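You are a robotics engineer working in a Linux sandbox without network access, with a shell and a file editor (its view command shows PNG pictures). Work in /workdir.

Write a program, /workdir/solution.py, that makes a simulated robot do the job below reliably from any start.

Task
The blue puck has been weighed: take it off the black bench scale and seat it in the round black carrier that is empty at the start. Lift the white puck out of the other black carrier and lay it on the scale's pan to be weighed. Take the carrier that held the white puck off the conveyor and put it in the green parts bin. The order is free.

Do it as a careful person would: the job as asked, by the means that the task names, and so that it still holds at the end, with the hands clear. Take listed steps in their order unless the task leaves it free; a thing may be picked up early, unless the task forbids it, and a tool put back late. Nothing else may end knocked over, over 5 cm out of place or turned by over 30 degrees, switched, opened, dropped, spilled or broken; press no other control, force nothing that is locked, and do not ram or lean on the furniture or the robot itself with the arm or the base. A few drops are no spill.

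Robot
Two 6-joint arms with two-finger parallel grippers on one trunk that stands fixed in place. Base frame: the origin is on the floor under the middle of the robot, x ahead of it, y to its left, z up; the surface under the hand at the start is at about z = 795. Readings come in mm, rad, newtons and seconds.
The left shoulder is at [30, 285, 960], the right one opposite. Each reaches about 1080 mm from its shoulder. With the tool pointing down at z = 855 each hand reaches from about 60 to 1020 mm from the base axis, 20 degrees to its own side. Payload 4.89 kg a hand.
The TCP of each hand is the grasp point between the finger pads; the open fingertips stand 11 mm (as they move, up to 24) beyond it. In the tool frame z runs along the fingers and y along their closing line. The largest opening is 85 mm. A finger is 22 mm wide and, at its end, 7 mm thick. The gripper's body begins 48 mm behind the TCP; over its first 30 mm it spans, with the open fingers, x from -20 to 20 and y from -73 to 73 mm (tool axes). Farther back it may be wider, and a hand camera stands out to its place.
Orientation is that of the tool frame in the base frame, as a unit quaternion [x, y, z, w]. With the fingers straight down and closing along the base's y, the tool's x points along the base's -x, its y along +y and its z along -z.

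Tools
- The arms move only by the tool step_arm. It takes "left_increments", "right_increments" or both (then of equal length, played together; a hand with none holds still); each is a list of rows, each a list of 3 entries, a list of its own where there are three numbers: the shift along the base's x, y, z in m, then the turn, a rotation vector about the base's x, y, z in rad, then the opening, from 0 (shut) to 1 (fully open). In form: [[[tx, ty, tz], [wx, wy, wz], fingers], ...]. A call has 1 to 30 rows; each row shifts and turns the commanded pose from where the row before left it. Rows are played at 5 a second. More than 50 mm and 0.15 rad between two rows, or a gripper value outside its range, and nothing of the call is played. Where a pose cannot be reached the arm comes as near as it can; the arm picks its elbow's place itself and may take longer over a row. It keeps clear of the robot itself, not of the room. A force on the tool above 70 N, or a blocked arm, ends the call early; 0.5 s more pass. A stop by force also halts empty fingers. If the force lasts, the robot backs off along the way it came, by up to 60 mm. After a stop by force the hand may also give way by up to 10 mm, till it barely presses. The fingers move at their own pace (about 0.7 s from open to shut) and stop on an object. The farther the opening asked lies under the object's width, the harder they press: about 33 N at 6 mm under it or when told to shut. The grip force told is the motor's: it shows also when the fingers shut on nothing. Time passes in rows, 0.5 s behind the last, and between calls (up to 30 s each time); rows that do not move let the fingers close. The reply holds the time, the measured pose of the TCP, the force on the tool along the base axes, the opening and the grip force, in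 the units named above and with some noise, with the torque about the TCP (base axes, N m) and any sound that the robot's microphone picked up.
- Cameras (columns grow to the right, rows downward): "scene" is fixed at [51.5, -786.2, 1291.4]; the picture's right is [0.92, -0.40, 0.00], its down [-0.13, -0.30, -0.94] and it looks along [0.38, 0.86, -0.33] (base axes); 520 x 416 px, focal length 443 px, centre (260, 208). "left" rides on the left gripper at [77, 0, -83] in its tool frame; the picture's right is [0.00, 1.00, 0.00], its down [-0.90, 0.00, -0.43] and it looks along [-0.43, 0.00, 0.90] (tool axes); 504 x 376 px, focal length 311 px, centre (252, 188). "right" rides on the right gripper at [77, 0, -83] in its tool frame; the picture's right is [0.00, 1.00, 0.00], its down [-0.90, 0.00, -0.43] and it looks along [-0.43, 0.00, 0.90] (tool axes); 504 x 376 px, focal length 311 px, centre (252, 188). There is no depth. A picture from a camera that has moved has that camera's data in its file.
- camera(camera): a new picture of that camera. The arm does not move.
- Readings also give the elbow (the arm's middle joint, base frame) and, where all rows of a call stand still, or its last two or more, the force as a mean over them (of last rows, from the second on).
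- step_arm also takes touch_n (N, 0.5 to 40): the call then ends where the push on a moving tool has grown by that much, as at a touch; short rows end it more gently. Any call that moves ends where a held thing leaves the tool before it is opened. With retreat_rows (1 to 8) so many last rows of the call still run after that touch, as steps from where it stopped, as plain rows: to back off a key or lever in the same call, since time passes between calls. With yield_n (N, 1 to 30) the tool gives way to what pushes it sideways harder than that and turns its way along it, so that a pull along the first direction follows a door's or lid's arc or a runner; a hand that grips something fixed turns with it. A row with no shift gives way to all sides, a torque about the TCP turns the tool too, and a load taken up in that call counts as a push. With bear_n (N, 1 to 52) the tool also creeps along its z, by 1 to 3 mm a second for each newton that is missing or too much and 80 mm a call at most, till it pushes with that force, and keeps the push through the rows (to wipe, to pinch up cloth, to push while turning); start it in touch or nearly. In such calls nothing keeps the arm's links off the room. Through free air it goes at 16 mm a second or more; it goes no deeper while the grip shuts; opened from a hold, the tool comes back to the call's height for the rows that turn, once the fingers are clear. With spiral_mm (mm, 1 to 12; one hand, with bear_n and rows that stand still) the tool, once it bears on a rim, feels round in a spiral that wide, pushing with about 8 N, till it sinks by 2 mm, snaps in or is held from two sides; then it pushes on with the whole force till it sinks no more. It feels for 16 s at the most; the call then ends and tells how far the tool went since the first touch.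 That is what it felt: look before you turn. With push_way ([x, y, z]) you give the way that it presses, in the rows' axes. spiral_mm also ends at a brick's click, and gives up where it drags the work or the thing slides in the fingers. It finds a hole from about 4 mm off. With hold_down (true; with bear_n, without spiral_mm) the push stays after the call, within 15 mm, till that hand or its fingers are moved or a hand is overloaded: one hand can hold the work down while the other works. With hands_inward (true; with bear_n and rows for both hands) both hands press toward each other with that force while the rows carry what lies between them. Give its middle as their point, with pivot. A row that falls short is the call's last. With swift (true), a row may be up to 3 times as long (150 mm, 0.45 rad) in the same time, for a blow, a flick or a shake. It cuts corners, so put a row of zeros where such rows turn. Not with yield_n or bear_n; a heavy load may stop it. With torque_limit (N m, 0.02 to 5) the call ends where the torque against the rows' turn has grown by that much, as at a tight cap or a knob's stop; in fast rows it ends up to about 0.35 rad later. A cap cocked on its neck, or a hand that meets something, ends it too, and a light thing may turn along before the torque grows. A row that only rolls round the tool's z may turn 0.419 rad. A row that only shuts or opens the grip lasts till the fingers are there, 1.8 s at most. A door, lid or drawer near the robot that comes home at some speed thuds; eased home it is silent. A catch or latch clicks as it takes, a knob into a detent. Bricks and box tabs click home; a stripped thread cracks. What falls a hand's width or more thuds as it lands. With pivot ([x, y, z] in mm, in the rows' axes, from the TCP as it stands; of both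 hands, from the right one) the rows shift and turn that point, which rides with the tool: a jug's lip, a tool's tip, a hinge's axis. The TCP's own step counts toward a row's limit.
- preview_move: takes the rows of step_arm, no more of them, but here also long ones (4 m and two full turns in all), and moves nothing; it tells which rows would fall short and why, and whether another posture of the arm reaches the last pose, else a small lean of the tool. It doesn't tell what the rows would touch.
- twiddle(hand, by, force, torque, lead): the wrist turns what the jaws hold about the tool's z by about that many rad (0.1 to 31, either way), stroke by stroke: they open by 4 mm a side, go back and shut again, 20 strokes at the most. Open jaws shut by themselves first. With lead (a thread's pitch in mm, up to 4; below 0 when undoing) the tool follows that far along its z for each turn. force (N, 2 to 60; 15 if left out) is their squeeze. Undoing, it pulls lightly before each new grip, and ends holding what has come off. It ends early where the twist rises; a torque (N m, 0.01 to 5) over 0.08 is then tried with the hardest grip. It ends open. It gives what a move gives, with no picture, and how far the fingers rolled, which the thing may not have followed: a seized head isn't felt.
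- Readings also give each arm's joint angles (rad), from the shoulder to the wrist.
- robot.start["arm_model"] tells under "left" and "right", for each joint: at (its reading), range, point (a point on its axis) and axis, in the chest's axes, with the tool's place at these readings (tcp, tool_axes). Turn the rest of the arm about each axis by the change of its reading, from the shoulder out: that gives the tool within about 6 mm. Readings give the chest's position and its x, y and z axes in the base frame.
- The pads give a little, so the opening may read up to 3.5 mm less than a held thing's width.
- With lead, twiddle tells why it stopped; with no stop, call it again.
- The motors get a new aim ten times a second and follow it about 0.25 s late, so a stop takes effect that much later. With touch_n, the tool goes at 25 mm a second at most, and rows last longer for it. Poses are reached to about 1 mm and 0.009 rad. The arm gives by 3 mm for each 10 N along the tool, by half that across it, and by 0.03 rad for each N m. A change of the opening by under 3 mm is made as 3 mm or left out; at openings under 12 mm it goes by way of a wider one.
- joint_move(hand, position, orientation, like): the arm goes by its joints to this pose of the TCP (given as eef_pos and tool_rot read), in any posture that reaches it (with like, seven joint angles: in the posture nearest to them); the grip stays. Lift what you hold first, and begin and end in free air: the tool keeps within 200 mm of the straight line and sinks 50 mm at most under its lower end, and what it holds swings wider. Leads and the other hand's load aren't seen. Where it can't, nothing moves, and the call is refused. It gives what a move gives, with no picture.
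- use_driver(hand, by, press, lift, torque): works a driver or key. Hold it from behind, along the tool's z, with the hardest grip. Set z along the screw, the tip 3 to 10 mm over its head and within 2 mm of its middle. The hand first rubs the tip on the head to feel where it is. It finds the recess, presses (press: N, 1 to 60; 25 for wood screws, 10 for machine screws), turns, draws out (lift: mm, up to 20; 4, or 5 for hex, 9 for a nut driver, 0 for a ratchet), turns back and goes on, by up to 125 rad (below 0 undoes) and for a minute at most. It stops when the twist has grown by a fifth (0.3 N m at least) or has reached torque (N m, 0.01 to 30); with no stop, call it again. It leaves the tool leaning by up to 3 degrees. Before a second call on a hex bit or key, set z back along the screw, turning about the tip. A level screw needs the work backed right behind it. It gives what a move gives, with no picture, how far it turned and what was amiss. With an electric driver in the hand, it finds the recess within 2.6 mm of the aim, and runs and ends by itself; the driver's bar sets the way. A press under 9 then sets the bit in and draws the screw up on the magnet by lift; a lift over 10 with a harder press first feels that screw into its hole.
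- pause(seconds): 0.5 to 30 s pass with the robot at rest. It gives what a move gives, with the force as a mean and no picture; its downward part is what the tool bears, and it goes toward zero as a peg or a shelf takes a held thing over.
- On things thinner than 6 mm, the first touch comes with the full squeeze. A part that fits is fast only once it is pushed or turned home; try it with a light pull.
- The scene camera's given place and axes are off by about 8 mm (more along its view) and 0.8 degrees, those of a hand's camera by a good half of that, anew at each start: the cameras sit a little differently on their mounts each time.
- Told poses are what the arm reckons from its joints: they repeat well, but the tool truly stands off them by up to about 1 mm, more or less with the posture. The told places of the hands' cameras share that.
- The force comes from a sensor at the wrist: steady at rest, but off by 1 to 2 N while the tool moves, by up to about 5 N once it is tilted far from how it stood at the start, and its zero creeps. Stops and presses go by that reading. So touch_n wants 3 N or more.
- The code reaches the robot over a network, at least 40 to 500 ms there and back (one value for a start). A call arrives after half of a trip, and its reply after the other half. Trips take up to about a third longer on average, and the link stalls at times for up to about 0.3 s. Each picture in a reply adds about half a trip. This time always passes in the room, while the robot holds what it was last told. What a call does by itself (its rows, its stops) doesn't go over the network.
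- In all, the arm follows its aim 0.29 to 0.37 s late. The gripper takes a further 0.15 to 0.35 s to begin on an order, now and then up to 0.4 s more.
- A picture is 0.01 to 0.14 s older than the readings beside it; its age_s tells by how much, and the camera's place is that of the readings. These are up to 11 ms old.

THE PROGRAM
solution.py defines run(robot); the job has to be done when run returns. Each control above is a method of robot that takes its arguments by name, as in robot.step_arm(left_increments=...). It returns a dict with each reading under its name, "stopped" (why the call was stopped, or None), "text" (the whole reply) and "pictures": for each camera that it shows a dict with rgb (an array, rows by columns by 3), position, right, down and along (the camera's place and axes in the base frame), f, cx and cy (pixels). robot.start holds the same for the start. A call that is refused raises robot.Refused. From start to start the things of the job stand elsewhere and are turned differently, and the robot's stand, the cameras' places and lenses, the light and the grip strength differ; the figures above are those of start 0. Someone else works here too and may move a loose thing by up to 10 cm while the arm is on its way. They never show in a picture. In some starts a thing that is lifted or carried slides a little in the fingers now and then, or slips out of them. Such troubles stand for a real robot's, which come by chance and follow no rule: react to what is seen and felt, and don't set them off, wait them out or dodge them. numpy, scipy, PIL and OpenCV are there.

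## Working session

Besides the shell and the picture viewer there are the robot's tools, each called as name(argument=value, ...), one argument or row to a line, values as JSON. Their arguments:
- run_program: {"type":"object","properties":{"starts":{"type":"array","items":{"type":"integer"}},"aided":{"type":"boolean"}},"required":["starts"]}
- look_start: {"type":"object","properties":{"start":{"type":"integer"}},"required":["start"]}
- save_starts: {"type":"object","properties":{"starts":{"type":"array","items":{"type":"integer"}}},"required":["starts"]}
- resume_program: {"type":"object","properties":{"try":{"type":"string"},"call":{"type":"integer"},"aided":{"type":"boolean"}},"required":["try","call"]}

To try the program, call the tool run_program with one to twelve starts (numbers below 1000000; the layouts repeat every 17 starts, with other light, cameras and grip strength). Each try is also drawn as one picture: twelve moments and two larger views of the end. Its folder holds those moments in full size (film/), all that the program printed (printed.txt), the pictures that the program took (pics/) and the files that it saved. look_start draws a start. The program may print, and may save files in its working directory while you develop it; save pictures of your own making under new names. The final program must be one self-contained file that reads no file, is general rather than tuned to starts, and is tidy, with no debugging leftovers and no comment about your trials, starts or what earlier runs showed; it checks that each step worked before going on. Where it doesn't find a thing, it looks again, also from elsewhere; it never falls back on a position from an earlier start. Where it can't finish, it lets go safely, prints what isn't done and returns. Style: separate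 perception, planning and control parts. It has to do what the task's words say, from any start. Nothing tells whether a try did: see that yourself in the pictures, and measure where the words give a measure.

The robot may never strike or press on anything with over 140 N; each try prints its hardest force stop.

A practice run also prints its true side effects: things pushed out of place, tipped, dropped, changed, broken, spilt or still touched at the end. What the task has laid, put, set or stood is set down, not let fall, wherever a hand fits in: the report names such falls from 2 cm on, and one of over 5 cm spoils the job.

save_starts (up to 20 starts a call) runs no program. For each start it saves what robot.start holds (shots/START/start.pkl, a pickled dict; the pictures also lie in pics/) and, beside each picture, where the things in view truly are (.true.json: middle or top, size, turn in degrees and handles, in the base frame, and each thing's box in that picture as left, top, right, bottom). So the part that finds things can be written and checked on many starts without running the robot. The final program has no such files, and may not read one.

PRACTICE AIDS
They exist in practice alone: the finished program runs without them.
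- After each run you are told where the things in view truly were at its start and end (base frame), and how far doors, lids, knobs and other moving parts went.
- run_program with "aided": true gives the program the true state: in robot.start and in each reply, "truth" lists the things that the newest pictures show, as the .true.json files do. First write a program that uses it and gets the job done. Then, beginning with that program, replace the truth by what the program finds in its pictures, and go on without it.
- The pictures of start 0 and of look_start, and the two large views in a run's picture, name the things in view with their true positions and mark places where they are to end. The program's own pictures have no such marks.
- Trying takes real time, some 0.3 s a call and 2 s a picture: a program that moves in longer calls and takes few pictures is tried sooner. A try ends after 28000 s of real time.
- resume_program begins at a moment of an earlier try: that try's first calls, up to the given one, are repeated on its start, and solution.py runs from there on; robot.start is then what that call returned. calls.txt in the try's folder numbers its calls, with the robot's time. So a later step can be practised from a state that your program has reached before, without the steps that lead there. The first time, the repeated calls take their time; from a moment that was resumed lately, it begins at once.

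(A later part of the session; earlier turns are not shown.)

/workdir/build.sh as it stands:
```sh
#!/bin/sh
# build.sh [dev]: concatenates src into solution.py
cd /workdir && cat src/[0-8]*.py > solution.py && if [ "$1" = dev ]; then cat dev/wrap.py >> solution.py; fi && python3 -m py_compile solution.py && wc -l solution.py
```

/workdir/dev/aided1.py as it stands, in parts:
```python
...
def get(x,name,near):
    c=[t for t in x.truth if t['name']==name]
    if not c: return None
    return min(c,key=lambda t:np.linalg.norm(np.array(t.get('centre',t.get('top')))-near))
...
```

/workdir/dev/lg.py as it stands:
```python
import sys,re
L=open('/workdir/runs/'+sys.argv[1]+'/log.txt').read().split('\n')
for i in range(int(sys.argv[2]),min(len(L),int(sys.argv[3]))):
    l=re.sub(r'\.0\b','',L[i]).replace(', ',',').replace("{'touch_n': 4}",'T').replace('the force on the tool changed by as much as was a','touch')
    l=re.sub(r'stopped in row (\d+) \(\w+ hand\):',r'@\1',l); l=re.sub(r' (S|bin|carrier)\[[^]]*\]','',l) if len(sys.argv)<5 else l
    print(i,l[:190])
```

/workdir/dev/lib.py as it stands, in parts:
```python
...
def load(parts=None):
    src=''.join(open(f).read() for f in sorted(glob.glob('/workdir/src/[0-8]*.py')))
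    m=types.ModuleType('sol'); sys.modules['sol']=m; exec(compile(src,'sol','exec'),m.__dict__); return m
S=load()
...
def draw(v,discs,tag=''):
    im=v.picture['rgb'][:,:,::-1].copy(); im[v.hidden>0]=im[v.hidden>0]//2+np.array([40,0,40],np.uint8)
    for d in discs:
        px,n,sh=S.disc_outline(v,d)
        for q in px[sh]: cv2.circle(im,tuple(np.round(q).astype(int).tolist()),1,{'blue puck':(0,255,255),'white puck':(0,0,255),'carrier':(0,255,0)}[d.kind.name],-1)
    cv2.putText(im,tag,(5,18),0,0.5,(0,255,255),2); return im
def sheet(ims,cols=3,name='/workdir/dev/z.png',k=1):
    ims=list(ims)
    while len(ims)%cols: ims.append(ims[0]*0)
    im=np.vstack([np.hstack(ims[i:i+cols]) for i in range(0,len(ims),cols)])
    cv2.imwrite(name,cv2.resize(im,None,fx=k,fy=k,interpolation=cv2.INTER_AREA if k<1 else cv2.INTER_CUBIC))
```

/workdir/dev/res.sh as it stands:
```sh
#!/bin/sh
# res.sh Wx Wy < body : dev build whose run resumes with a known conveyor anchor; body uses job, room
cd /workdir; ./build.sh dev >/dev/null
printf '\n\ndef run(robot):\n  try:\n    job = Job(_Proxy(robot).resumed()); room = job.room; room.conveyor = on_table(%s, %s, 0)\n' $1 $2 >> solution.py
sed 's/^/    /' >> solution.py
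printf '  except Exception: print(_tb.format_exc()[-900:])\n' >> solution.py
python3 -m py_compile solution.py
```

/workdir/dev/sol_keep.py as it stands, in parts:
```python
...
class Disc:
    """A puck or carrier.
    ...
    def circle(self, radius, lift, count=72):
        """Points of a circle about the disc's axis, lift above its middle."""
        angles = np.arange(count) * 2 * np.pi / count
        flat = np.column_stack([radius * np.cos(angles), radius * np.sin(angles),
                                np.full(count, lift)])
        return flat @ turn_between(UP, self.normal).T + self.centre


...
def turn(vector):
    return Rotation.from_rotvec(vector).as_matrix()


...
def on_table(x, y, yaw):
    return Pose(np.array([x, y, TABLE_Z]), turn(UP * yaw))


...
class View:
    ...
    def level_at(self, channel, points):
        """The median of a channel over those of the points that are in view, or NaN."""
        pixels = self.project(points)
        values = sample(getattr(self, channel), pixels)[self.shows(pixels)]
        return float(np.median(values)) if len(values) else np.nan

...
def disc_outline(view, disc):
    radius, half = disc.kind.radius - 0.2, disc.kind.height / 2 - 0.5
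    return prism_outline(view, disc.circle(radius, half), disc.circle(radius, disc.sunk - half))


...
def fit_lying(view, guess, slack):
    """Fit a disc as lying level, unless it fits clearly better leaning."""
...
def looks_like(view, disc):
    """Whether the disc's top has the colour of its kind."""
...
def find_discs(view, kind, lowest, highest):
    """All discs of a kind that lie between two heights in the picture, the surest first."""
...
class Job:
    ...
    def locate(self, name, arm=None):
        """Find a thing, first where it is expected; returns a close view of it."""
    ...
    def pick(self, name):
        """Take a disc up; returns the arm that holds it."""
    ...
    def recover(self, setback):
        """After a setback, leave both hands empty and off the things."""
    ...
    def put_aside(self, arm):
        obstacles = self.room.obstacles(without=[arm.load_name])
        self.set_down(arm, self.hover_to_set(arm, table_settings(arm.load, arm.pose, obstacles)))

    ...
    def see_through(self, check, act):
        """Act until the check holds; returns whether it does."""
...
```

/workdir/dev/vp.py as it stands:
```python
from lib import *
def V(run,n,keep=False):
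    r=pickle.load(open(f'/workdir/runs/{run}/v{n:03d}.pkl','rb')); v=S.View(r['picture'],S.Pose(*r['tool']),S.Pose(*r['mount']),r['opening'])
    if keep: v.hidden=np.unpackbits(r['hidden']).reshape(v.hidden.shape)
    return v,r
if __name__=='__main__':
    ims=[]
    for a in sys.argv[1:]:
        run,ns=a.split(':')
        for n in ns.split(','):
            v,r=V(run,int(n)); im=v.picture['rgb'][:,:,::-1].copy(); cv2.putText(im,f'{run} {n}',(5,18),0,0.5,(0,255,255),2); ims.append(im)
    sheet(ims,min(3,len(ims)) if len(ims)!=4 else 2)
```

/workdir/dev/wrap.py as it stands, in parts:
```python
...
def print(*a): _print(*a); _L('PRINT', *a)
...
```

View /workdir/dev/z.png

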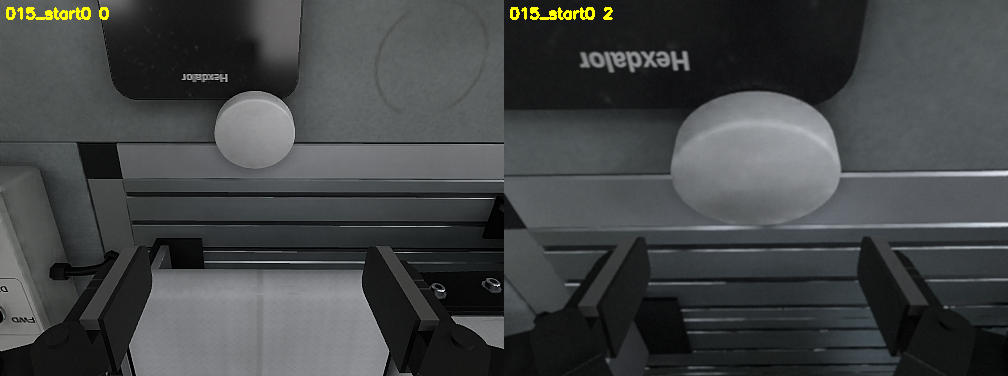

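```bash
cd /workdir; dev/res.sh 846 164 <<'EOF'
room.things[SCALE] = on_table(520, -85, 0)
room.things[WHITE] = Disc(WHITE_PUCK, np.array([566., -60, 822]), UP)
room.things[BIN] = on_table(488, 154, np.radians(107))
job.locate(WHITE)
try:
    arm = job.pick(WHITE); job.put_aside(arm)
except Setback as s: job.recover(s)
print(job.see_through(job.white_is_on_pan, job.lay_white))
EOF
cd dev; cat > t1.py <<'EOF'
from vp import *
v,r=V('015_start0',2)
g=S.Disc(S.WHITE_PUCK,np.array([612.1,-89.6,812.7]),S.turn([0,np.radians(17),0])@S.UP)
v0,_=V('015_start0',0); g=S.find_discs(v0,S.WHITE_PUCK,795,820)[0]; print(g)
d=S.fit_lying(v,g,9); print(d,S.looks_like(v,d),S.disc_outline(v,d)[2].sum())
face=np.vstack([d.circle(38*s,9.5) for s in (.2,.5,.8)]); print(v.level_at('brightness',face),np.median(v.brightness),v.level_at('blueness',face))
sheet([draw(v,[d])],1,k=2)
EOF
python3 t1.py
```

```text
Disc(kind=Kind(name='white puck', radius=38.0, height=19.0, channel='brightness'), centre=array([612.1236665 , -89.61788027, 812.65480031]), normal=array([ 0.29001377, -0.00714363,  0.95699581]), support=1.0, sunk=0.0)
Disc(kind=Kind(name='white puck', radius=38.0, height=19.0, channel='brightness'), centre=array([610.28231263, -89.56169004, 815.64911695]), normal=array([0.25594304, 0.06507209, 0.96449924]), support=0.5416666666666666, sunk=0.0) True 72
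121.00038146972656 60.468033 -3.56950044631958
```

resume_program(
  try="008_start3",
  call=58,
  aided=true,
)

```text
start 3: the program ran to its end; ended at 251 s after 128 calls; force stops 0; side effects: puck was dropped, not set down; picture: runs/017_start3/film.png
truly, at the start (base frame, mm): puck middle [538.0, -85.0, 822.0], turned -90.0 degrees; carrier top [483.0, -320.0, 803.0], turned -7.0 degrees; puck middle [846.0, 164.0, 963.0], turned -90.0 degrees; bench scale pan top [538.0, -85.0, 813.0], turned -90.0 degrees; puck carrier middle [846.0, 164.0, 952.0], turned -90.0 degrees; good bin top [488.0, 154.0, 799.0], turned -163.0 degrees; parts bin middle [488.0, 154.0, 857.0], turned -163.0 degrees; bench scale tare button middle [434.0, -140.0, 814.0], slid to -0.0 (shut 0.0, open 2.0); start button middle [739.0, -305.0, 874.0], slid to -0.0 (shut 0.0, open 4.0); bench scale middle [520.0, -85.0, 804.0], turned -90.0 degrees; puck carrier middle [483.0, -320.0, 801.0], turned -7.0 degrees; stop button middle [739.0, -367.0, 874.0], slid to -0.0 (shut 0.0, open 4.0)
truly, at the end (base frame, mm): puck middle [483.0, -320.0, 812.0], turned -90.0 degrees; carrier top [483.0, -320.0, 803.0], turned -7.0 degrees; puck middle [542.0, -85.0, 822.0], turned -89.0 degrees; bench scale pan top [538.0, -85.0, 813.0], turned -90.0 degrees; puck carrier middle [846.0, 164.0, 952.0], turned -90.0 degrees; good bin top [488.0, 153.0, 799.0], turned -163.0 degrees; bench scale middle [520.0, -85.0, 804.0], turned -90.0 degrees; bench scale tare button middle [434.0, -140.0, 814.0], slid to -0.0 (shut 0.0, open 2.0); parts bin middle [488.0, 153.0, 857.0], turned -163.0 degrees; puck carrier middle [483.0, -320.0, 801.0], turned -7.0 degrees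; start button middle [739.0, -305.0, 874.0], slid to -0.0 (shut 0.0, open 4.0); stop button middle [739.0, -367.0, 874.0], slid to -0.0 (shut 0.0, open 4.0)
truly, parts that move: bench scale tare button slides from 0 (shut) to 2 (open) mm: -0 at the start, -0 to -0 on the way, -0 at the end; start button slides from 0 (shut) to 4 (open) mm: -0 at the start, -0 to -0 on the way, -0 at the end; stop button slides from 0 (shut) to 4 (open) mm: -0 at the start, -0 to -0 on the way, -0 at the end; direction switch turns from -30 (shut) to 30 (open) degrees: -30 at the start, -30 to -30 on the way, -30 at the end; reset button slides from 0 (shut) to 4 (open) mm: -0 at the start, -0 to -0 on the way, -0 at the end; jog button slides from 0 (shut) to 4 (open) mm: -0 at the start, -0 to -0 on the way, -0 at the end; camera hold switch turns from -30 (shut) to 30 (open) degrees: -30 at the start, -30 to -30 on the way, -30 at the end; read button slides from 0 (shut) to 4 (open) mm: -0 at the start, -0 to -0 on the way, -0 at the end
Setback: the white puck slipped out of the fingers.
True
```

```bash
cd /workdir; python3 dev/lg.py 017_start3 0 200 | cut -c1-150 | grep -v "yaw -*90 tip 2" | grep -v "spot\|PIC"
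```

```text
1 4 t85.6 right 14  [570.7,-59.5,1027] yaw 0 tip 0 F [0.3,-0.4,-0.1] o 84.8 
5 9 t94.8 left 17  [568.8,-59.8,868.8] yaw 0 tip 0 F [-0.2,-0.1,0.5] o 84.8 
8 11 t96.4 left 1  [566.4,-60,868.9] yaw 0 tip 0 F [-0.3,0.2,0.8] o 84.8 
9 12 t99.7 left 12 T [566.4,-60.2,832.8] yaw 0 tip 0 F [0.1,-0.1,0.5] o 84.8 
10 13 t101.8 left 1  [566.6,-60.3,833.3] yaw 0 tip 0 F [-0.3,0.2,0.7] o 75.7 
11 14 t103.2 left 3  [566.5,-60.3,869.1] yaw 0 tip 1 F [-0.2,0.1,-1.4] o 75.7 
12 16 t106.3 left 9  [579.7,-239.9,851.8] yaw 0 tip 0 F [-0.2,0.1,-0.6] o 75.7 
13 17 t109 left 10 T [580.8,-240.6,815.1] yaw 0 tip 0 F [0.1,0.5,1.7] o 75.7 @10 touch
14 18 t110.5 left 1  [580.8,-240.6,815.1] yaw 0 tip 0 F [0.3,-0.2,0.7] o 84.8 
15 19 t111.9 left 3  [581.2,-240.9,851.5] yaw 0 tip 0 F [-0.1,0.1,0.7] o 84.8 
17 23 t120.5 right 14  [587.4,-240.8,1010.2] yaw 0 tip 0 F [0.1,-0.1,0] o 84.8 
20 26 t123.1 right 5  [501.4,-87.6,1097.6] yaw 0 tip 0 F [0.7,-0.4,-0.1] o 84.8 
23 29 t126.4 right 7  [582.6,-242.8,850.5] yaw 0 tip 1 F [-0.3,-0.1,0] o 84.8 
26 31 t127.7 right 1  [581.1,-241.2,851.2] yaw 0 tip 0 F [0.4,-0.1,0.2] o 84.8 
27 32 t131.2 right 13 T [582.7,-239.9,814.9] yaw 0 tip 0 F [0.1,-0.5,0.3] o 84.8 
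28 33 t133.5 right 1  [582.4,-239.5,815.1] yaw 0 tip 0 F [-0.6,-0.2,0.1] o 75.7 
29 34 t134.9 right 3  [582.2,-239.6,850.6] yaw 0 tip 0 F [0.5,0.4,-1.3] o 75.7 
30 36 t137.6 right 8  [542.1,-83.7,870.7] yaw 0 tip 0 F [0,-0.2,-1.1] o 75.7 
33 39 t142.2 right 10  [567.2,-87.2,1107.2] yaw 0 tip 0 F [0,0.1,-1.5] o 75.7 
36 42 t145 right 5  [555.9,-87.4,1207.7] yaw 0 tip 0 F [0.1,0.1,-1.7] o 75.7 
39 45 t148.3 right 6  [512,-222.2,1189.9] yaw 0 tip 0 F [-0.1,-0.2,-0.9] o 75.7 
42 48 t151.7 right 7  [566.4,-88.2,1109] yaw 0 tip 0 F [0.1,-0.6,-1.3] o 75.7 
45 51 t156.1 right 8  [651.1,47,1190.2] yaw 0 tip 0 F [-0.2,-0.3,-1.8] o 75.7 
48 54 t161.9 right 14  [311.9,48.6,1190.6] yaw 0 tip 1 F [0.2,-0.2,-1.2] o 75.7 
51 57 t168.4 right 23  [651.4,-402,1189.9] yaw 0 tip 0 F [0.6,0,-1.6] o 75.7 
54 60 t173 right 13  [332.1,-352.6,1190.1] yaw 0 tip 0 F [0.6,-0.1,-0.9] o 75.7 
57 63 t178.1 right 15  [566.8,-88.5,1109.2] yaw 0 tip 0 F [-0.2,-0.1,-1.4] o 75.7 
60 65 preview right right hand would fall short: row 3,4 (row 3: the arm would meet the other arm; short by 32 mm and 0 rad; no clear posture reaches 
61 66 preview right right hand would fall short: row 3,4 (row 3: the arm would meet the other arm; short by 13 mm and 0 rad; no clear posture reaches 
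62 68 t184.4 right 19  [291.4,268.8,1168.1] yaw 0 tip 25 F [0,-0.2,-0.3] o 75.7 
65 70 preview right right hand would fall short: row 1,2,3,4 (row 1: the arm would meet the other arm; short by 21 mm and 0.017 rad; no clear posture 
66 71 preview right right hand would fall short: row 2,3,4 (row 2: the arm would meet the other arm; short by 87 mm and 0.07 rad; no clear posture rea
67 72 preview right right hand would fall short: row 2,3 (row 2: joint 3 at its end (1 is at the shoulder); short by 72 mm and 0 rad; no clear posture
68 73 preview right right hand would fall short: row 1,2,3,4,5 (row 1: the arm would meet the other arm; short by 19 mm and 0.035 rad; no clear postur
69 74 preview right right hand would fall short: row 1,2,3,4 (row 1: the arm would meet the other arm; short by 20 mm and 0.052 rad; no clear posture 
70 75 preview right right hand would fall short: row 2,3,4 (row 2: the arm would meet the other arm; short by 88 mm and 0.227 rad; no clear posture re
71 76 preview right right hand would fall short: row 2,3 (row 2: the arm would meet the other arm; short by 6 mm and 0.017 rad; no clear posture reach
72 77 preview right right hand would fall short: row 1,2,3,4,5 (row 1: the arm would meet the other arm; short by 15 mm and 0.035 rad; no clear postur
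73 78 preview right right hand would fall short: row 1,2,3,4 (row 1: the arm would meet the other arm; short by 19 mm and 0.052 rad; no clear posture 
74 79 preview right right hand would fall short: row 2,3,4 (row 2: joint 3 at its end (1 is at the shoulder); short by 111 mm and 0.262 rad; no clear 
75 80 preview right right hand would fall short: row 1,2,3,4 (row 1: the arm would meet the other arm; short by 24 mm and 0.052 rad; no clear posture 
76 81 preview right right hand would fall short: row 1,2,3,4 (row 1: the arm would meet the other arm; short by 44 mm and 0.105 rad; no clear posture 
77 82 preview right right hand would fall short: row 1,2,3,4 (row 1: the arm would meet the other arm; short by 15 mm and 0.07 rad; no clear posture r
78 83 preview right right hand would fall short: row 2,3,4 (row 2: the arm would meet the other arm; short by 101 mm and 0.471 rad; no clear posture r
79 85 t189.8 right 14  [373.3,267.2,1168.1] yaw 22 tip 25 F [0.1,-0.2,0.9] o 24.8 @4 the held thing left the tool; the commanded pose 
80 PRINT Setback: the white puck slipped out of the fingers.
81 86 t191.8 right 1  [373.1,267.3,1168.1] yaw 22 tip 25 F [0.1,-0.1,0.9] o 85.2 
82 87 pause {'seconds': 1} 
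84 91 t201.4 left 14  [386.8,269.8,1003] yaw 0 tip 0 F [0.1,-0.1,0.3] o 84.8 
88 96 t209.6 right 14  [510.9,-88.2,1098.7] yaw 0 tip 0 F [0.6,-0.6,0.3] o 85.2 
89 97 t210.7 right 1  [511,-88.5,1098.7] yaw 0 tip 0 F [0.5,-0.7,0.1] o 85.2 
93 101 preview left left hand would fall short: row 3,4 (row 3: the arm would meet the robot's body; short by 77 mm and 0 rad; another posture of the 
94 102 preview left left hand would fall short: row 4 (row 4: the arm would meet the robot's body; short by 24 mm and 0 rad; no clear posture reaches 
95 103 preview left left hand would fall short: row 3,4 (row 3: the arm would meet the robot's body; short by 54 mm and 0 rad; another posture of the 
96 105 t219.3 left 10  [373.7,286.6,853.8] yaw -60 tip 21 F [-0.6,-1,0.1] o 84.8 
99 107 t220.6 left 1  [375,283.7,854.4] yaw -60 tip 20 F [-0.2,-1.1,-0.3] o 84.8 
100 108 t224.1 left 13 T [374.8,285.6,817.8] yaw -60 tip 21 F [0,-1,-0.4] o 84.8 
101 109 t226.2 left 1  [374.7,285.6,818] yaw -60 tip 21 F [0,-0.8,-0.2] o 76 
102 110 t227.7 left 3  [375.3,285,853.5] yaw -60 tip 21 F [-0.6,-0.9,-1.9] o 76 
103 112 t234.4 left 27  [538.6,-83.6,872.7] yaw -30 tip 21 F [-0.6,-1.1,-1.7] o 76 
107 115 t238.4 left 10 T [538.8,-84,835.8] yaw -29 tip 21 F [-0.8,-1.3,0.2] o 76 @10 touch
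108 116 t239.8 left 1  [538.3,-83.5,835.8] yaw -29 tip 21 F [-0.4,-1.6,-0.6] o 85.2 
109 117 t241.3 left 3  [538.4,-83.7,871.6] yaw -29 tip 21 F [-0.4,-1,-1.1] o 85.2 
111 121 t248.7 right 14  [549.8,-86.6,1030] yaw 0 tip 0 F [-0.5,-0.4,0.1] o 85.2 
114 124 t250.4 right 2  [502.8,-82.3,1097.5] yaw 0 tip 0 F [0,-0.5,-0.3] o 85.2 
117 PRINT True
118 
```

```bash
cd /workdir
for r in 0 1 5 6 7 8 9; do echo == $r; grep -E "PIC" runs/008_start$r/log.txt | sed -E 's/held [^|]*/H /; s/ (carrier)\[[^]]*\]//g; s/, /,/g' | awk -F'|' '{ if ($2!=p) print substr($1,1,44) "|" $2; p=$2}' | cut -c1-190 | head -12; done
```

```text
== 0
3 PIC 0 right [433.2,-220.9,1175.8]  | puck[488,-135,822] puck[796,114,963] K[796,114,952] S[470,-135,804] K[266,-159,801] bin[332,181,857]
8 PIC 1 left [384.6,270.8,1174.8]  | puck[488,-135,822] puck[796,114,963] K[796,114,952] bin[332,181,857]
15 PIC 3 left [755.1,158.4,1210.8]  | puck[488,-135,822] puck[796,114,963] K[796,114,952]
23 PIC 5 right [437.8,-217.2,1171.5]  | puck[488,-135,822] puck[796,114,963] K[796,114,952] S[470,-135,804] bin[332,181,857] K[266,-159,801]
28 PIC 6 left [386.6,269.1,1167.4]  | puck[488,-135,822] puck[796,114,963] K[796,114,952] bin[332,181,857]
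31 PIC 7 left [575.7,48.0,1168.3]  | puck[488,-135,822] puck[796,114,963] K[796,114,952] S[470,-135,804] bin[332,181,857]
36 PIC 8 right [258.6,-348.0,1173.0]  | puck[488,-135,822] puck[796,114,963] K[796,114,952] bin[332,181,857] K[266,-159,801]
39 PIC 9 right [285.8,-157.0,962.9]  | puck[488,-135,822] puck[796,114,963] K[796,114,952] K[266,-159,801] S[470,-135,804] bin[332,181,857]
42 PIC 10 right [510.1,-131.2,983.6]  | puck[488,-135,822] puck[796,114,963] K[796,114,952] S[470,-135,804] K[266,-159,801] bin[332,181,857]
52 PIC 12 right [268.6,-158.9,859.6] H | puck[268,-159,846] puck[796,114,963] K[796,114,952] K[266,-159,801] S[470,-135,804] bin[332,181,857]
60 PIC 13 right [283.5,-155.9,976.1]  | puck[266,-159,812] puck[796,114,963] K[796,114,952] K[266,-159,801] S[470,-135,804] bin[332,181,857]
65 PIC 14 left [798.5,114.5,1161.9]  | puck[266,-159,812] puck[796,114,963] K[796,114,952]
== 1
3 PIC 0 right [434.2,-220.7,1176.7]  | puck[538,-35,822] puck[846,214,963] K[846,214,952] bin[486,321,857] K[451,-211,801] S[520,-35,804]
8 PIC 1 left [384.8,270.1,1176.0]  | puck[538,-35,822] puck[846,214,963] K[846,214,952] bin[486,321,857] K[451,-211,801]
15 PIC 3 left [754.6,154.3,1213.7]  | puck[538,-35,822] puck[846,214,963] K[846,214,952] K[451,-211,801]
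24 PIC 5 right [553.4,-41.0,986.3]  | puck[538,-35,822] puck[846,214,963] K[846,214,952] S[520,-35,804] K[451,-211,801] bin[486,321,857]
27 PIC 6 right [537.8,-36.2,870.3]  | puck[466,-31,822] puck[846,214,963] K[846,214,952] S[520,-35,804] K[451,-211,801] bin[486,321,857]
30 PIC 7 right [473.4,-31.2,870.3]  | puck[460,-30,822] puck[846,214,963] K[846,214,952] S[520,-35,804] K[451,-211,801] bin[486,321,857]
44 PIC 9 right [471.2,-154.9,968.7]  | puck[457,-98,824]2 puck[846,214,963] K[846,214,952] K[451,-211,801] S[520,-35,804] bin[486,321,857]
47 PIC 10 right [473.1,-101.7,986.1]  | puck[457,-98,824]2 puck[846,214,963] K[846,214,952] S[520,-35,804] K[451,-211,801] bin[486,321,857]
61 PIC 12 right [467.0,-215.7,967.8]  | puck[451,-214,816]5 puck[846,214,963] K[846,214,952] K[451,-212,801] S[520,-35,804] bin[486,321,857]
71 PIC 14 right [451.2,-213.9,857.2] H | puck[451,-213,846]1 puck[846,214,963] K[846,214,952] K[451,-213,801] S[520,-35,804] bin[486,321,857]
78 PIC 15 right [467.8,-215.9,978.4]  | puck[451,-213,812] puck[846,214,963] K[846,214,952] K[451,-213,801] S[520,-35,804] bin[486,321,857]
84 PIC 16 left [811.1,207.9,1161.6]  | puck[451,-213,812] puck[846,214,963] K[846,214,952] K[451,-213,801]
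== 5
3 PIC 0 right [436.5,-220.6,1176.1]  | puck[588,-85,822] puck[896,164,963] K[896,164,952] bin[485,375,857] S[570,-85,804]
8 PIC 1 left [384.1,268.7,1175.0]  | puck[588,-85,822] puck[896,164,963] K[896,164,952] bin[485,375,857] K[688,-290,801]
15 PIC 3 left [755.5,157.6,1223.9]  | puck[588,-85,822] puck[896,164,963] K[896,164,952] K[688,-290,801]
24 PIC 5 right [602.3,-88.5,984.2]  | puck[588,-85,822] puck[896,164,963] K[896,164,952] S[570,-85,804] K[688,-290,801] bin[485,375,857]
27 PIC 6 right [587.8,-87.1,870.7]  | puck[530,-69,822] puck[896,164,963] K[896,164,952] S[570,-85,804] K[688,-290,801] bin[485,375,857]
30 PIC 7 right [534.5,-70.6,868.9]  | puck[502,-61,822] puck[896,164,963] K[896,164,952] S[570,-85,804] K[688,-290,801] bin[485,375,857]
40 PIC 9 right [691.5,-296.5,855.8] H | puck[691,-296,843] puck[896,164,963] K[896,164,952] K[688,-290,801] S[570,-85,804]
48 PIC 10 right [704.1,-289.7,973.9]  | puck[688,-290,812] puck[896,164,963] K[896,164,952] K[688,-290,801] S[570,-85,804]
54 PIC 11 left [862.4,161.3,1168.8]  | puck[688,-290,812] puck[896,164,963] K[896,164,952] K[688,-290,801]
64 PIC 13 right [568.7,-387.9,1209.7]  | puck[688,-290,812] puck[591,-90,862]1 K[896,164,952] S[570,-85,804] K[688,-290,801]
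73 PIC 15 right [597.6,-88.9,1020.8]  | puck[688,-290,812] puck[589,-89,822] K[896,164,952] S[570,-85,804] K[688,-290,801] bin[485,375,857]
82 PIC 17 left [861.0,162.6,1156.3]  | puck[688,-290,812] puck[589,-89,822] K[896,164,952] K[688,-290,801]
== 6
3 PIC 0 right [435.6,-220.9,1176.3]  | puck[588,-85,822] puck[896,164,963] K[896,164,952] K[606,-272,801] S[570,-85,804] bin[487,167,857]
8 PIC 1 left [384.2,270.0,1175.2]  | puck[588,-85,822] puck[896,164,963] K[896,164,952] bin[487,167,857] K[606,-272,801]
15 PIC 3 left [751.1,157.5,1224.2]  | puck[588,-85,822] puck[896,164,963] K[896,164,952] K[606,-272,801]
24 PIC 5 right [598.2,-81.1,996.7]  | puck[588,-85,822] puck[896,164,963] K[896,164,952] S[570,-85,804] K[606,-272,801] bin[487,167,857]
34 PIC 7 right [612.4,-272.7,854.7] H | puck[611,-273,843] puck[896,164,963] K[896,164,952] K[606,-272,801] S[570,-85,804] bin[487,167,857]
41 PIC 8 right [616.4,-265.7,982.4]  | puck[607,-272,812] puck[896,164,963] K[896,164,952] K[606,-272,801] S[570,-85,804] bin[487,167,857]
47 PIC 9 left [857.9,162.0,1171.0]  | puck[607,-272,812] puck[896,164,963] K[896,164,952] K[606,-272,801]
57 PIC 11 right [567.1,-393.1,1213.8]  | puck[607,-272,812] puck[590,-85,860] K[896,164,952] S[570,-85,804] K[606,-272,801] bin[487,167,857]
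66 PIC 13 right [590.3,-81.2,1029.7]  | puck[607,-272,812] puck[591,-85,822] K[896,164,952] S[570,-85,804] K[606,-272,801] bin[487,167,857]
75 PIC 15 left [859.5,162.9,1156.4]  | puck[607,-272,812] puck[591,-85,822] K[896,164,952] K[606,-272,801]
79 PIC 16 left [859.8,186.5,1012.4]  | puck[607,-272,812] puck[591,-85,822] K[922,173,952] bin[487,167,857] K[606,-272,801] S[570,-85,804]
82 PIC 17 left [880.9,194.7,1013.1]  | puck[607,-272,812] puck[591,-85,822] K[943,181,952] K[606,-272,801] bin[487,167,857]
== 7
3 PIC 0 right [435.6,-219.3,1175.3]  | puck[538,-35,822] puck[846,214,963] K[846,214,952] bin[395,380,857] K[484,-203,801] S[520,-35,804]
8 PIC 1 left [385.0,269.3,1175.5]  | puck[538,-35,822] puck[846,214,963] K[846,214,952] bin[395,380,857] K[484,-203,801]
15 PIC 3 left [751.9,160.2,1213.4]  | puck[538,-35,822] puck[846,214,963] K[846,214,952] K[484,-203,801]
24 PIC 5 right [546.2,-34.1,986.2]  | puck[538,-35,822] puck[846,214,963] K[846,214,952] S[520,-35,804] K[484,-203,801] bin[395,380,857]
34 PIC 7 right [484.1,-200.7,856.8] H | puck[484,-201,846] puck[846,214,963] K[846,214,952] K[484,-203,801] S[520,-35,804] bin[395,380,857]
42 PIC 8 right [493.2,-204.6,974.5]  | puck[483,-203,812] puck[846,214,963] K[846,214,952] K[484,-203,801] S[520,-35,804] bin[395,380,857]
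48 PIC 9 left [808.8,214.1,1157.4]  | puck[483,-203,812] puck[846,214,963] K[846,214,952] K[484,-203,801]
58 PIC 11 right [518.0,-337.4,1208.8]  | puck[483,-203,812] puck[536,-32,860] K[846,214,952] S[520,-35,804] K[484,-203,801] bin[395,380,857]
67 PIC 13 right [539.6,-34.6,1023.4]  | puck[483,-203,812] puck[536,-32,822] K[846,214,952] S[520,-35,804] K[484,-203,801] bin[395,380,857]
76 PIC 15 left [808.7,213.7,1146.7]  | puck[483,-203,812] puck[536,-32,822] K[846,214,952] K[484,-203,801]
80 PIC 16 left [808.7,234.6,1012.8]  | puck[483,-203,812] puck[536,-32,822] K[846,214,952] K[484,-203,801] S[520,-35,804]
88 PIC 17 left [399.5,401.1,1005.5] H | puck[483,-203,812] puck[536,-32,822] K[400,364,971]13 bin[395,380,857] K[484,-203,801]
== 8
3 PIC 0 right [435.9,-218.9,1175.7]  | puck[538,-85,822] puck[846,164,963] K[846,164,952] S[520,-85,804] K[576,-272,801] bin[470,171,857]
8 PIC 1 left [383.8,269.5,1175.3]  | puck[538,-85,822] puck[846,164,963] K[846,164,952] bin[470,171,857] K[576,-272,801]
15 PIC 3 left [757.6,162.3,1222.5]  | puck[538,-85,822] puck[846,164,963] K[846,164,952] K[576,-272,801]
24 PIC 5 right [542.5,-81.6,989.5]  | puck[538,-85,822] puck[846,164,963] K[846,164,952] S[520,-85,804] K[576,-272,801] bin[470,171,857]
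34 PIC 7 right [575.6,-272.2,854.6] H | puck[577,-272,843] puck[846,164,963] K[846,164,952] K[576,-272,801] S[520,-85,804] bin[470,171,857]
42 PIC 8 right [582.3,-270.2,980.7]  | puck[575,-271,812] puck[846,164,963] K[846,164,952] K[576,-272,801] S[520,-85,804] bin[470,171,857]
48 PIC 9 left [817.6,164.2,1169.9]  | puck[575,-271,812] puck[846,164,963] K[846,164,952] K[576,-272,801]
51 PIC 10 left [846.4,163.6,1011.7]  | puck[575,-271,812] puck[846,164,963] K[846,164,952] bin[470,171,857] K[576,-272,801]
58 PIC 11 right [514.6,-395.9,1209.9]  | puck[575,-271,812] puck[536,-84,852] K[846,164,952] S[520,-85,804] K[576,-272,801] bin[470,171,857]
67 PIC 13 right [533.0,-82.5,1028.2]  | puck[575,-271,812] puck[535,-85,822] K[846,164,952] S[520,-85,804] K[576,-272,801] bin[470,171,857]
76 PIC 15 left [816.2,164.4,1152.6]  | puck[575,-271,812] puck[535,-85,822] K[846,164,952] K[576,-272,801]
80 PIC 16 left [811.0,141.3,1012.6]  | puck[575,-271,812] puck[535,-85,822] K[846,164,952] bin[470,171,857] S[520,-85,804] K[576,-272,801]
== 9
3 PIC 0 right [436.8,-221.0,1176.7]  | puck[538,-135,822] puck[846,114,963] K[846,114,952] bin[384,289,857] S[520,-135,804] K[523,-397,801]
8 PIC 1 left [384.3,269.5,1175.2]  | puck[538,-135,822] puck[846,114,963] K[846,114,952] bin[384,289,857] K[523,-397,801]
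15 PIC 3 left [754.6,161.5,1209.1]  | puck[538,-135,822] puck[846,114,963] K[846,114,952] K[523,-397,801]
24 PIC 5 right [552.5,-132.1,982.7]  | puck[538,-135,822] puck[846,114,963] K[846,114,952] S[520,-135,804] K[523,-397,801] bin[384,289,857]
34 PIC 7 right [524.8,-398.9,856.3] H | puck[524,-399,846] puck[846,114,963] K[846,114,952] K[523,-397,801] S[520,-135,804]
42 PIC 8 right [537.0,-394.1,973.5]  | puck[522,-396,812] puck[846,114,963] K[846,114,952] K[523,-397,801] S[520,-135,804]
48 PIC 9 left [809.6,116.4,1155.4]  | puck[522,-396,812] puck[846,114,963] K[846,114,952] K[523,-397,801]
64 PIC 11 left [805.1,112.5,1148.1]  | puck[522,-396,812] puck[845,115,966]4 K[846,114,952] K[523,-397,801]
74 PIC 13 right [516.2,-434.9,1208.9]  | puck[522,-396,812] puck[538,-137,854]2 K[846,114,952] S[520,-135,804] K[523,-397,801] bin[384,289,857]
83 PIC 15 right [541.3,-135.3,1023.1]  | puck[522,-396,812] puck[537,-136,822] K[846,114,952] S[520,-135,804] K[523,-397,801] bin[384,289,857]
92 PIC 17 left [808.4,117.2,1141.2]  | puck[522,-396,812] puck[537,-136,822] K[846,114,952] K[523,-397,801]
96 PIC 18 left [807.3,136.7,1011.5]  | puck[522,-396,812] puck[537,-136,822] K[846,114,952] K[523,-397,801] S[520,-135,804]
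```

```bash
cd /workdir; python3 dev/lg.py 017_start3 30 46 | cut -c1-110; cd dev; python3 vp.py 017_start3:6,7,8 008_start3:14 008_start0:16 008_start7:11
```

```text
30 36 t137.6 right 8  [542.1,-83.7,870.7] yaw 0 tip 0 F [0,-0.2,-1.1] o 75.7 
31 37 PIC 5 left [519.8,211.3,1207.2]  | puck[483,-320,812] puck[540,-84,860] K[846,164,952] K[483,-320,801]
32    spot scale None 0.9s
33 39 t142.2 right 10  [567.2,-87.2,1107.2] yaw 0 tip 0 F [0,0.1,-1.5] o 75.7 
34 40 PIC 6 right [569.1,-86.4,1107] held [2,-0,10.6] tilt 1 sup 0.61 | puck[483,-320,812] puck[565,-87,1097] 
35    spot scale None 0.3s
36 42 t145 right 5  [555.9,-87.4,1207.7] yaw 0 tip 0 F [0.1,0.1,-1.7] o 75.7 
37 43 PIC 7 right [557.4,-86.6,1207.7] held [2,-0,10.6] tilt 1 sup 0.61 | puck[483,-320,812] puck[553,-87,1193
38    spot scale None 0.6s
39 45 t148.3 right 6  [512,-222.2,1189.9] yaw 0 tip 0 F [-0.1,-0.2,-0.9] o 75.7 
40 46 PIC 8 right [513.5,-221.8,1189.5] held [2,0,15] tilt 1 sup 0.65 | puck[483,-320,812] puck[509,-222,1175]
41    spot scale [524.9,-86.4,795] yaw -0.3 0.5s
42 48 t151.7 right 7  [566.4,-88.2,1109] yaw 0 tip 0 F [0.1,-0.6,-1.3] o 75.7 
43 49 PIC 9 right [568.2,-87.7,1108.3] held [2,-0,15.2] tilt 1 sup 0.61 | puck[483,-320,812] puck[564,-88,1094
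44    spot scale None 0.4s
45 51 t156.1 right 8  [651.1,47,1190.2] yaw 0 tip 0 F [-0.2,-0.3,-1.8] o 75.7 
```

View /workdir/dev/z.png

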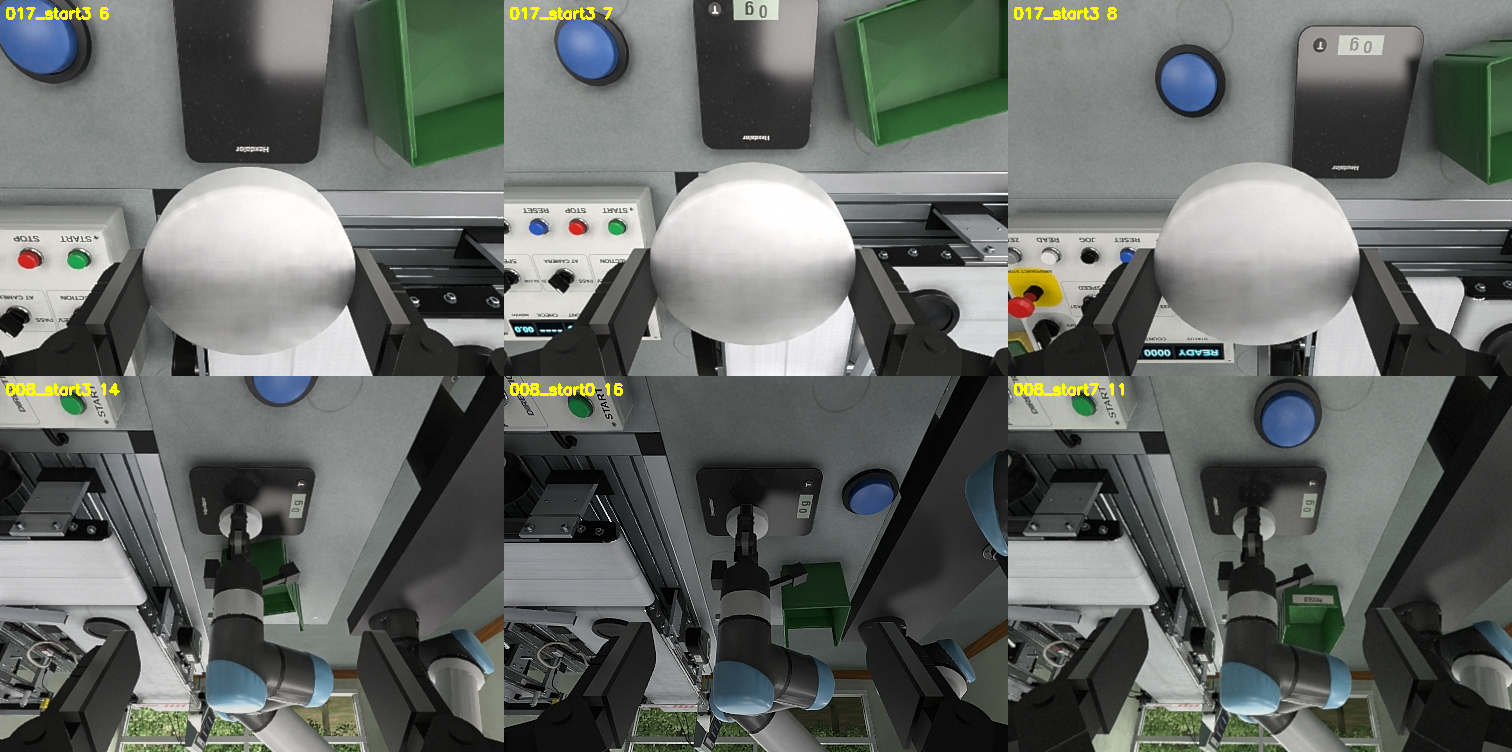

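```bash
cd /workdir/dev; python3 vp.py 017_start3:5 008_start0:0,6; cat det.py
```

```text
from lib import *
import time
from multiprocessing import Pool
cv2.setNumThreads(1)
M=pickle.load(open('calmounts.pkl','rb'))
def one(a):
    run,h,f=a; a=M[run,h]; told=S.Pose(a[0],a[1]); m=S.Pose(a[2],a[3])
    v,r=view(f,told,m)
    if r[h+'_gripper_force']>5 and r[h+'_opening']<80: return None
    T=truth_discs(r); t=time.time()
    D=[d for k in (S.BLUE_PUCK,S.WHITE_PUCK,S.CARRIER) for d in S.find_discs(v,k,795,820)+S.find_discs(v,k,945,955) if d.centre[0]<1050]; t=time.time()-t
    msgs=[];errs=[];used=set()
    for nm,c,tilt,tt in T:
        c=c.copy(); c[2]=np.mean(tt['foot_top_z'])
        k=S.CARRIER if nm=='carrier' else S.BLUE_PUCK
        vis=S.disc_outline(v,S.Disc(k,c,S.UP))[2].sum()/72
        ds=[i for i,d in enumerate(D) if (d.kind is S.CARRIER)==(nm=='carrier') and np.linalg.norm(d.centre-c)<25]
        used|=set(ds)
        if ds: errs.append((np.linalg.norm(c-v.camera.origin),*(D[ds[0]].centre-c),D[ds[0]].support))
        elif vis>0.6: msgs.append(f'miss {nm} {c.round()} vis {vis:.2f}')
        if len(ds)>1: msgs.append('double')
    for i,d in enumerate(D):
        if i not in used: msgs.append(f'FALSE {d.kind.name} {d.centre.round()} {d.support:.2f} tilt {d.tilt:.2f}')
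    return f,msgs,errs,t,draw(v,D,f[14:-4]) if msgs else None
jobs=[(run,h,f) for (run,h) in M for f in sorted(glob.glob(f'/workdir/runs/{run}/p*_{h}.pkl'))]
R=[r for r in Pool(2).map(one,jobs) if r]
ims=[]
for f,msgs,errs,t,im in R:
    if msgs: print(len(ims),f[14:-4],msgs); ims.append(im)
E=np.array([e for r in R for e in r[2]]); print(len(R),len(E),'time',np.mean([r[3] for r in R]))
for lo,hi in ((0,170),(170,260),(260,400),(400,900)):
    e=E[(E[:,0]>lo)&(E[:,0]<hi)]; print(lo,hi,len(e),e[:,1:].mean(0).round(2),e[:,1:].std(0).round(2),abs(e[:,1:]).max(0).round(1))
pickle.dump(ims,open('ims.pkl','wb'))
```

View /workdir/dev/z.png

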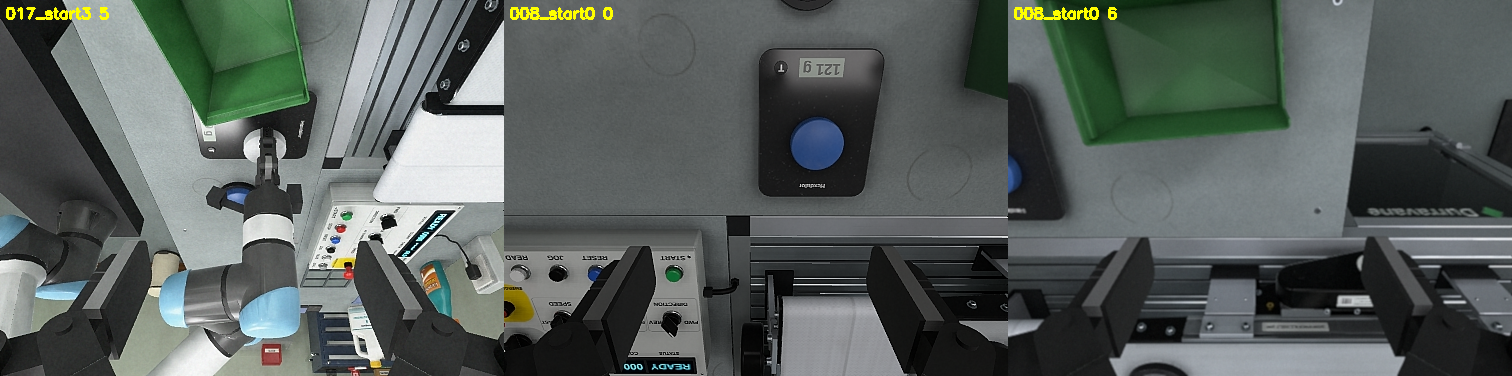

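```bash
cd /workdir/dev; nproc; python3 - <<'EOF'
from vp import *
v,r=V('008_start1',12)
for t in r['truth']:
    if 'puck' in t['name']: print(t)
EOF
cat > reg.py <<'EOF'
"""regression of find_discs / refit / fit_held on logged pictures with truth: reg.py PATTERN"""
from vp import *
import time,re
from multiprocessing import Pool
cv2.setNumThreads(1)
def kinds(T,r):
    out=[]
    for t in T:
        if t['name'] not in('puck','puck carrier') or 'centre' not in t: continue
        c=np.array(t['centre'],float); c[2]=np.mean(t['foot_top_z']); out.append((t['name'],c,t.get('tilt') or 0))
    return out
def one(f):
    run,n=f.split('/')[-2],int(f[-7:-4]); v,r=V(run,n,keep=True)
    if not r['truth']: return None
    T=kinds(r['truth'],r); tcp=v.tool.origin; msgs=[]; errs=[]; D=[]
    held=[t for t in T if np.linalg.norm(t[1]-tcp)<(25 if t[0]=='puck' else 60) and r['opening']<80]
    T=[t for t in T if not any(t is h for h in held)]
    D=[d for k in (S.BLUE_PUCK,S.WHITE_PUCK,S.CARRIER) for d in S.find_discs(v,k,795,820)+(S.find_discs(v,k,945,957) if k is not S.BLUE_PUCK else []) if d.centre[0]<1050]
    used=set()
    for nm,c,tilt in T:
        k=S.CARRIER if nm!='puck' else S.BLUE_PUCK
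        vis=S.disc_outline(v,S.Disc(k,c,S.UP))[2].sum()/72
        ds=[i for i,d in enumerate(D) if (d.kind is S.CARRIER)==(nm!='puck') and np.linalg.norm(d.centre-c)<25]
        used|=set(ds); dist=np.linalg.norm(c-v.camera.origin)
        covered=nm!='puck' and any(t[0]=='puck' and np.linalg.norm(t[1]-c)<30 for t in T)
        if ds: errs.append((dist,*(D[ds[0]].centre-c),np.degrees(D[ds[0]].tilt)-tilt,D[ds[0]].support))
        elif vis>0.7 and dist<520 and not covered and -v.tool.axes[2,2]>0.9: msgs.append(f'miss {nm} {c.round()} t{tilt} vis {vis:.2f} d{dist:.0f}')
    for i,d in enumerate(D):
        if i not in used: msgs.append(f'FALSE {d.kind.name} {d.centre.round()} {d.support:.2f} tilt {d.tilt:.2f}')
    return f'{run}:{n}',msgs,errs,draw(v,D,f'{run}:{n}') if msgs else None
if __name__=='__main__':
    fs=[f for p in sys.argv[1:] for f in sorted(glob.glob(f'/workdir/runs/{p}/v*.pkl'))]
    R=[r for r in Pool(2).map(one,fs) if r]; ims=[]
    for f,msgs,errs,im in R:
        if msgs: print(len(ims),f,msgs); ims.append(im)
    E=np.array([e for r in R for e in r[2]]); print(len(R),len(E))
    for lo,hi in ((0,190),(190,320),(320,520),(520,900)):
        e=E[(E[:,0]>lo)&(E[:,0]<hi)]
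        if len(e): print(lo,hi,len(e),e[:,1:].mean(0).round(2),e[:,1:].std(0).round(2),abs(e[:,1:]).max(0).round(1))
    pickle.dump(ims,open('ims.pkl','wb'))
EOF
time python3 reg.py '008_start[01389]' '015*' | cut -c1-170
```

```text
2
{'name': 'puck', 'centre': [451.0, -214.0, 816.0], 'size': [76.0, 76.0, 19.0], 'yaw': -86.0, 'tilt': 5, 'foot_top_z': [803.0, 828.0]}
{'name': 'puck', 'centre': [846.0, 214.0, 963.0], 'size': [76.0, 76.0, 19.0], 'yaw': -90.0, 'tilt': 0, 'foot_top_z': [953.0, 972.0]}
{'name': 'puck carrier', 'centre': [846.0, 214.0, 952.0], 'size': [100.0, 100.0, 13.0], 'yaw': -90.0, 'tilt': 0, 'foot_top_z': [945.0, 958.0]}
{'name': 'puck carrier', 'centre': [451.0, -212.0, 801.0], 'size': [100.0, 100.0, 13.0], 'yaw': -15.0, 'tilt': 0, 'foot_top_z': [795.0, 808.0]}
0 008_start0:12 ['FALSE carrier [ 267. -159.  802.] 0.90 tilt 0.00']
1 008_start0:28 ['FALSE carrier [ 266. -163.  799.] 1.00 tilt 0.01']
2 008_start0:33 ['FALSE carrier [ 266. -162.  799.] 1.00 tilt 0.02']
3 008_start1:14 ['FALSE carrier [ 451. -213.  802.] 0.90 tilt 0.00']
4 008_start1:29 ['miss puck [539. -38. 822.] t0 vis 1.00 d336', 'FALSE white puck [557. -18. 804.] 0.79 tilt 0.15']
5 008_start3:7 ['FALSE carrier [ 483. -320.  802.] 0.90 tilt 0.00']
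6 008_start3:27 ['miss puck carrier [500. 126. 806.] t0 vis 1.00 d438']
7 008_start8:7 ['FALSE carrier [ 575. -272.  801.] 0.87 tilt 0.00']
8 008_start9:7 ['FALSE carrier [ 523. -397.  802.] 0.90 tilt 0.00']
9 015_start0:1 ['miss puck [610. -90. 814.] t16 vis 1.00 d438']
10 015_start0:2 ['miss puck [610. -90. 814.] t16 vis 1.00 d146']
11 015_start0:4 ['miss puck [610. -90. 814.] t16 vis 1.00 d146']
12 015_start0:6 ['miss puck [610. -90. 814.] t16 vis 1.00 d146']
13 015_start0:8 ['miss puck [610. -90. 814.] t16 vis 1.00 d146']
14 015_start0:10 ['miss puck [610. -90. 814.] t16 vis 1.00 d146']
15 015_start0:13 ['miss puck [610. -90. 814.] t16 vis 1.00 d437']
16 015_start0:14 ['miss puck [610. -90. 814.] t16 vis 1.00 d145']
17 015_start0:16 ['miss puck [610. -90. 814.] t16 vis 1.00 d145']
18 015_start0:18 ['miss puck [610. -90. 814.] t16 vis 1.00 d146']
19 015_start0:20 ['miss puck [610. -90. 814.] t16 vis 1.00 d145']
185 247
0 190 32 [ 0.52 -0.12 -0.49 -0.04  0.94] [1.26 0.45 0.48 0.45 0.07] [7.2 1.1 1.4 2.  1. ]
190 320 100 [ 0.69 -0.05 -0.37 -0.19  0.98] [1.18 0.63 1.21 1.77 0.04] [ 2.7  1.4  3.9 16.   1. ]
320 520 85 [ 0.91 -0.53 -0.61  0.01  1.  ] [1.79 1.22 1.86 0.01 0.01] [4.8 3.  4.3 0.  1. ]
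520 900 30 [0.98 0.11 0.03 0.17 1.  ] [2.15 3.88 4.79 0.61 0.01] [ 5.9 13.  11.   2.5  1. ]
real	1m49.842s
user	3m30.510s
sys	0m0.825s
```

```bash
cd /workdir/dev; cat > ims.py <<'EOF'
from lib import *
I=pickle.load(open('ims.pkl','rb')); sheet([I[int(i)] for i in sys.argv[1:]],min(3,len(sys.argv)-1) if len(sys.argv)!=5 else 2)
EOF
python3 ims.py 1 4 6 9
```

```text
(no output)
```

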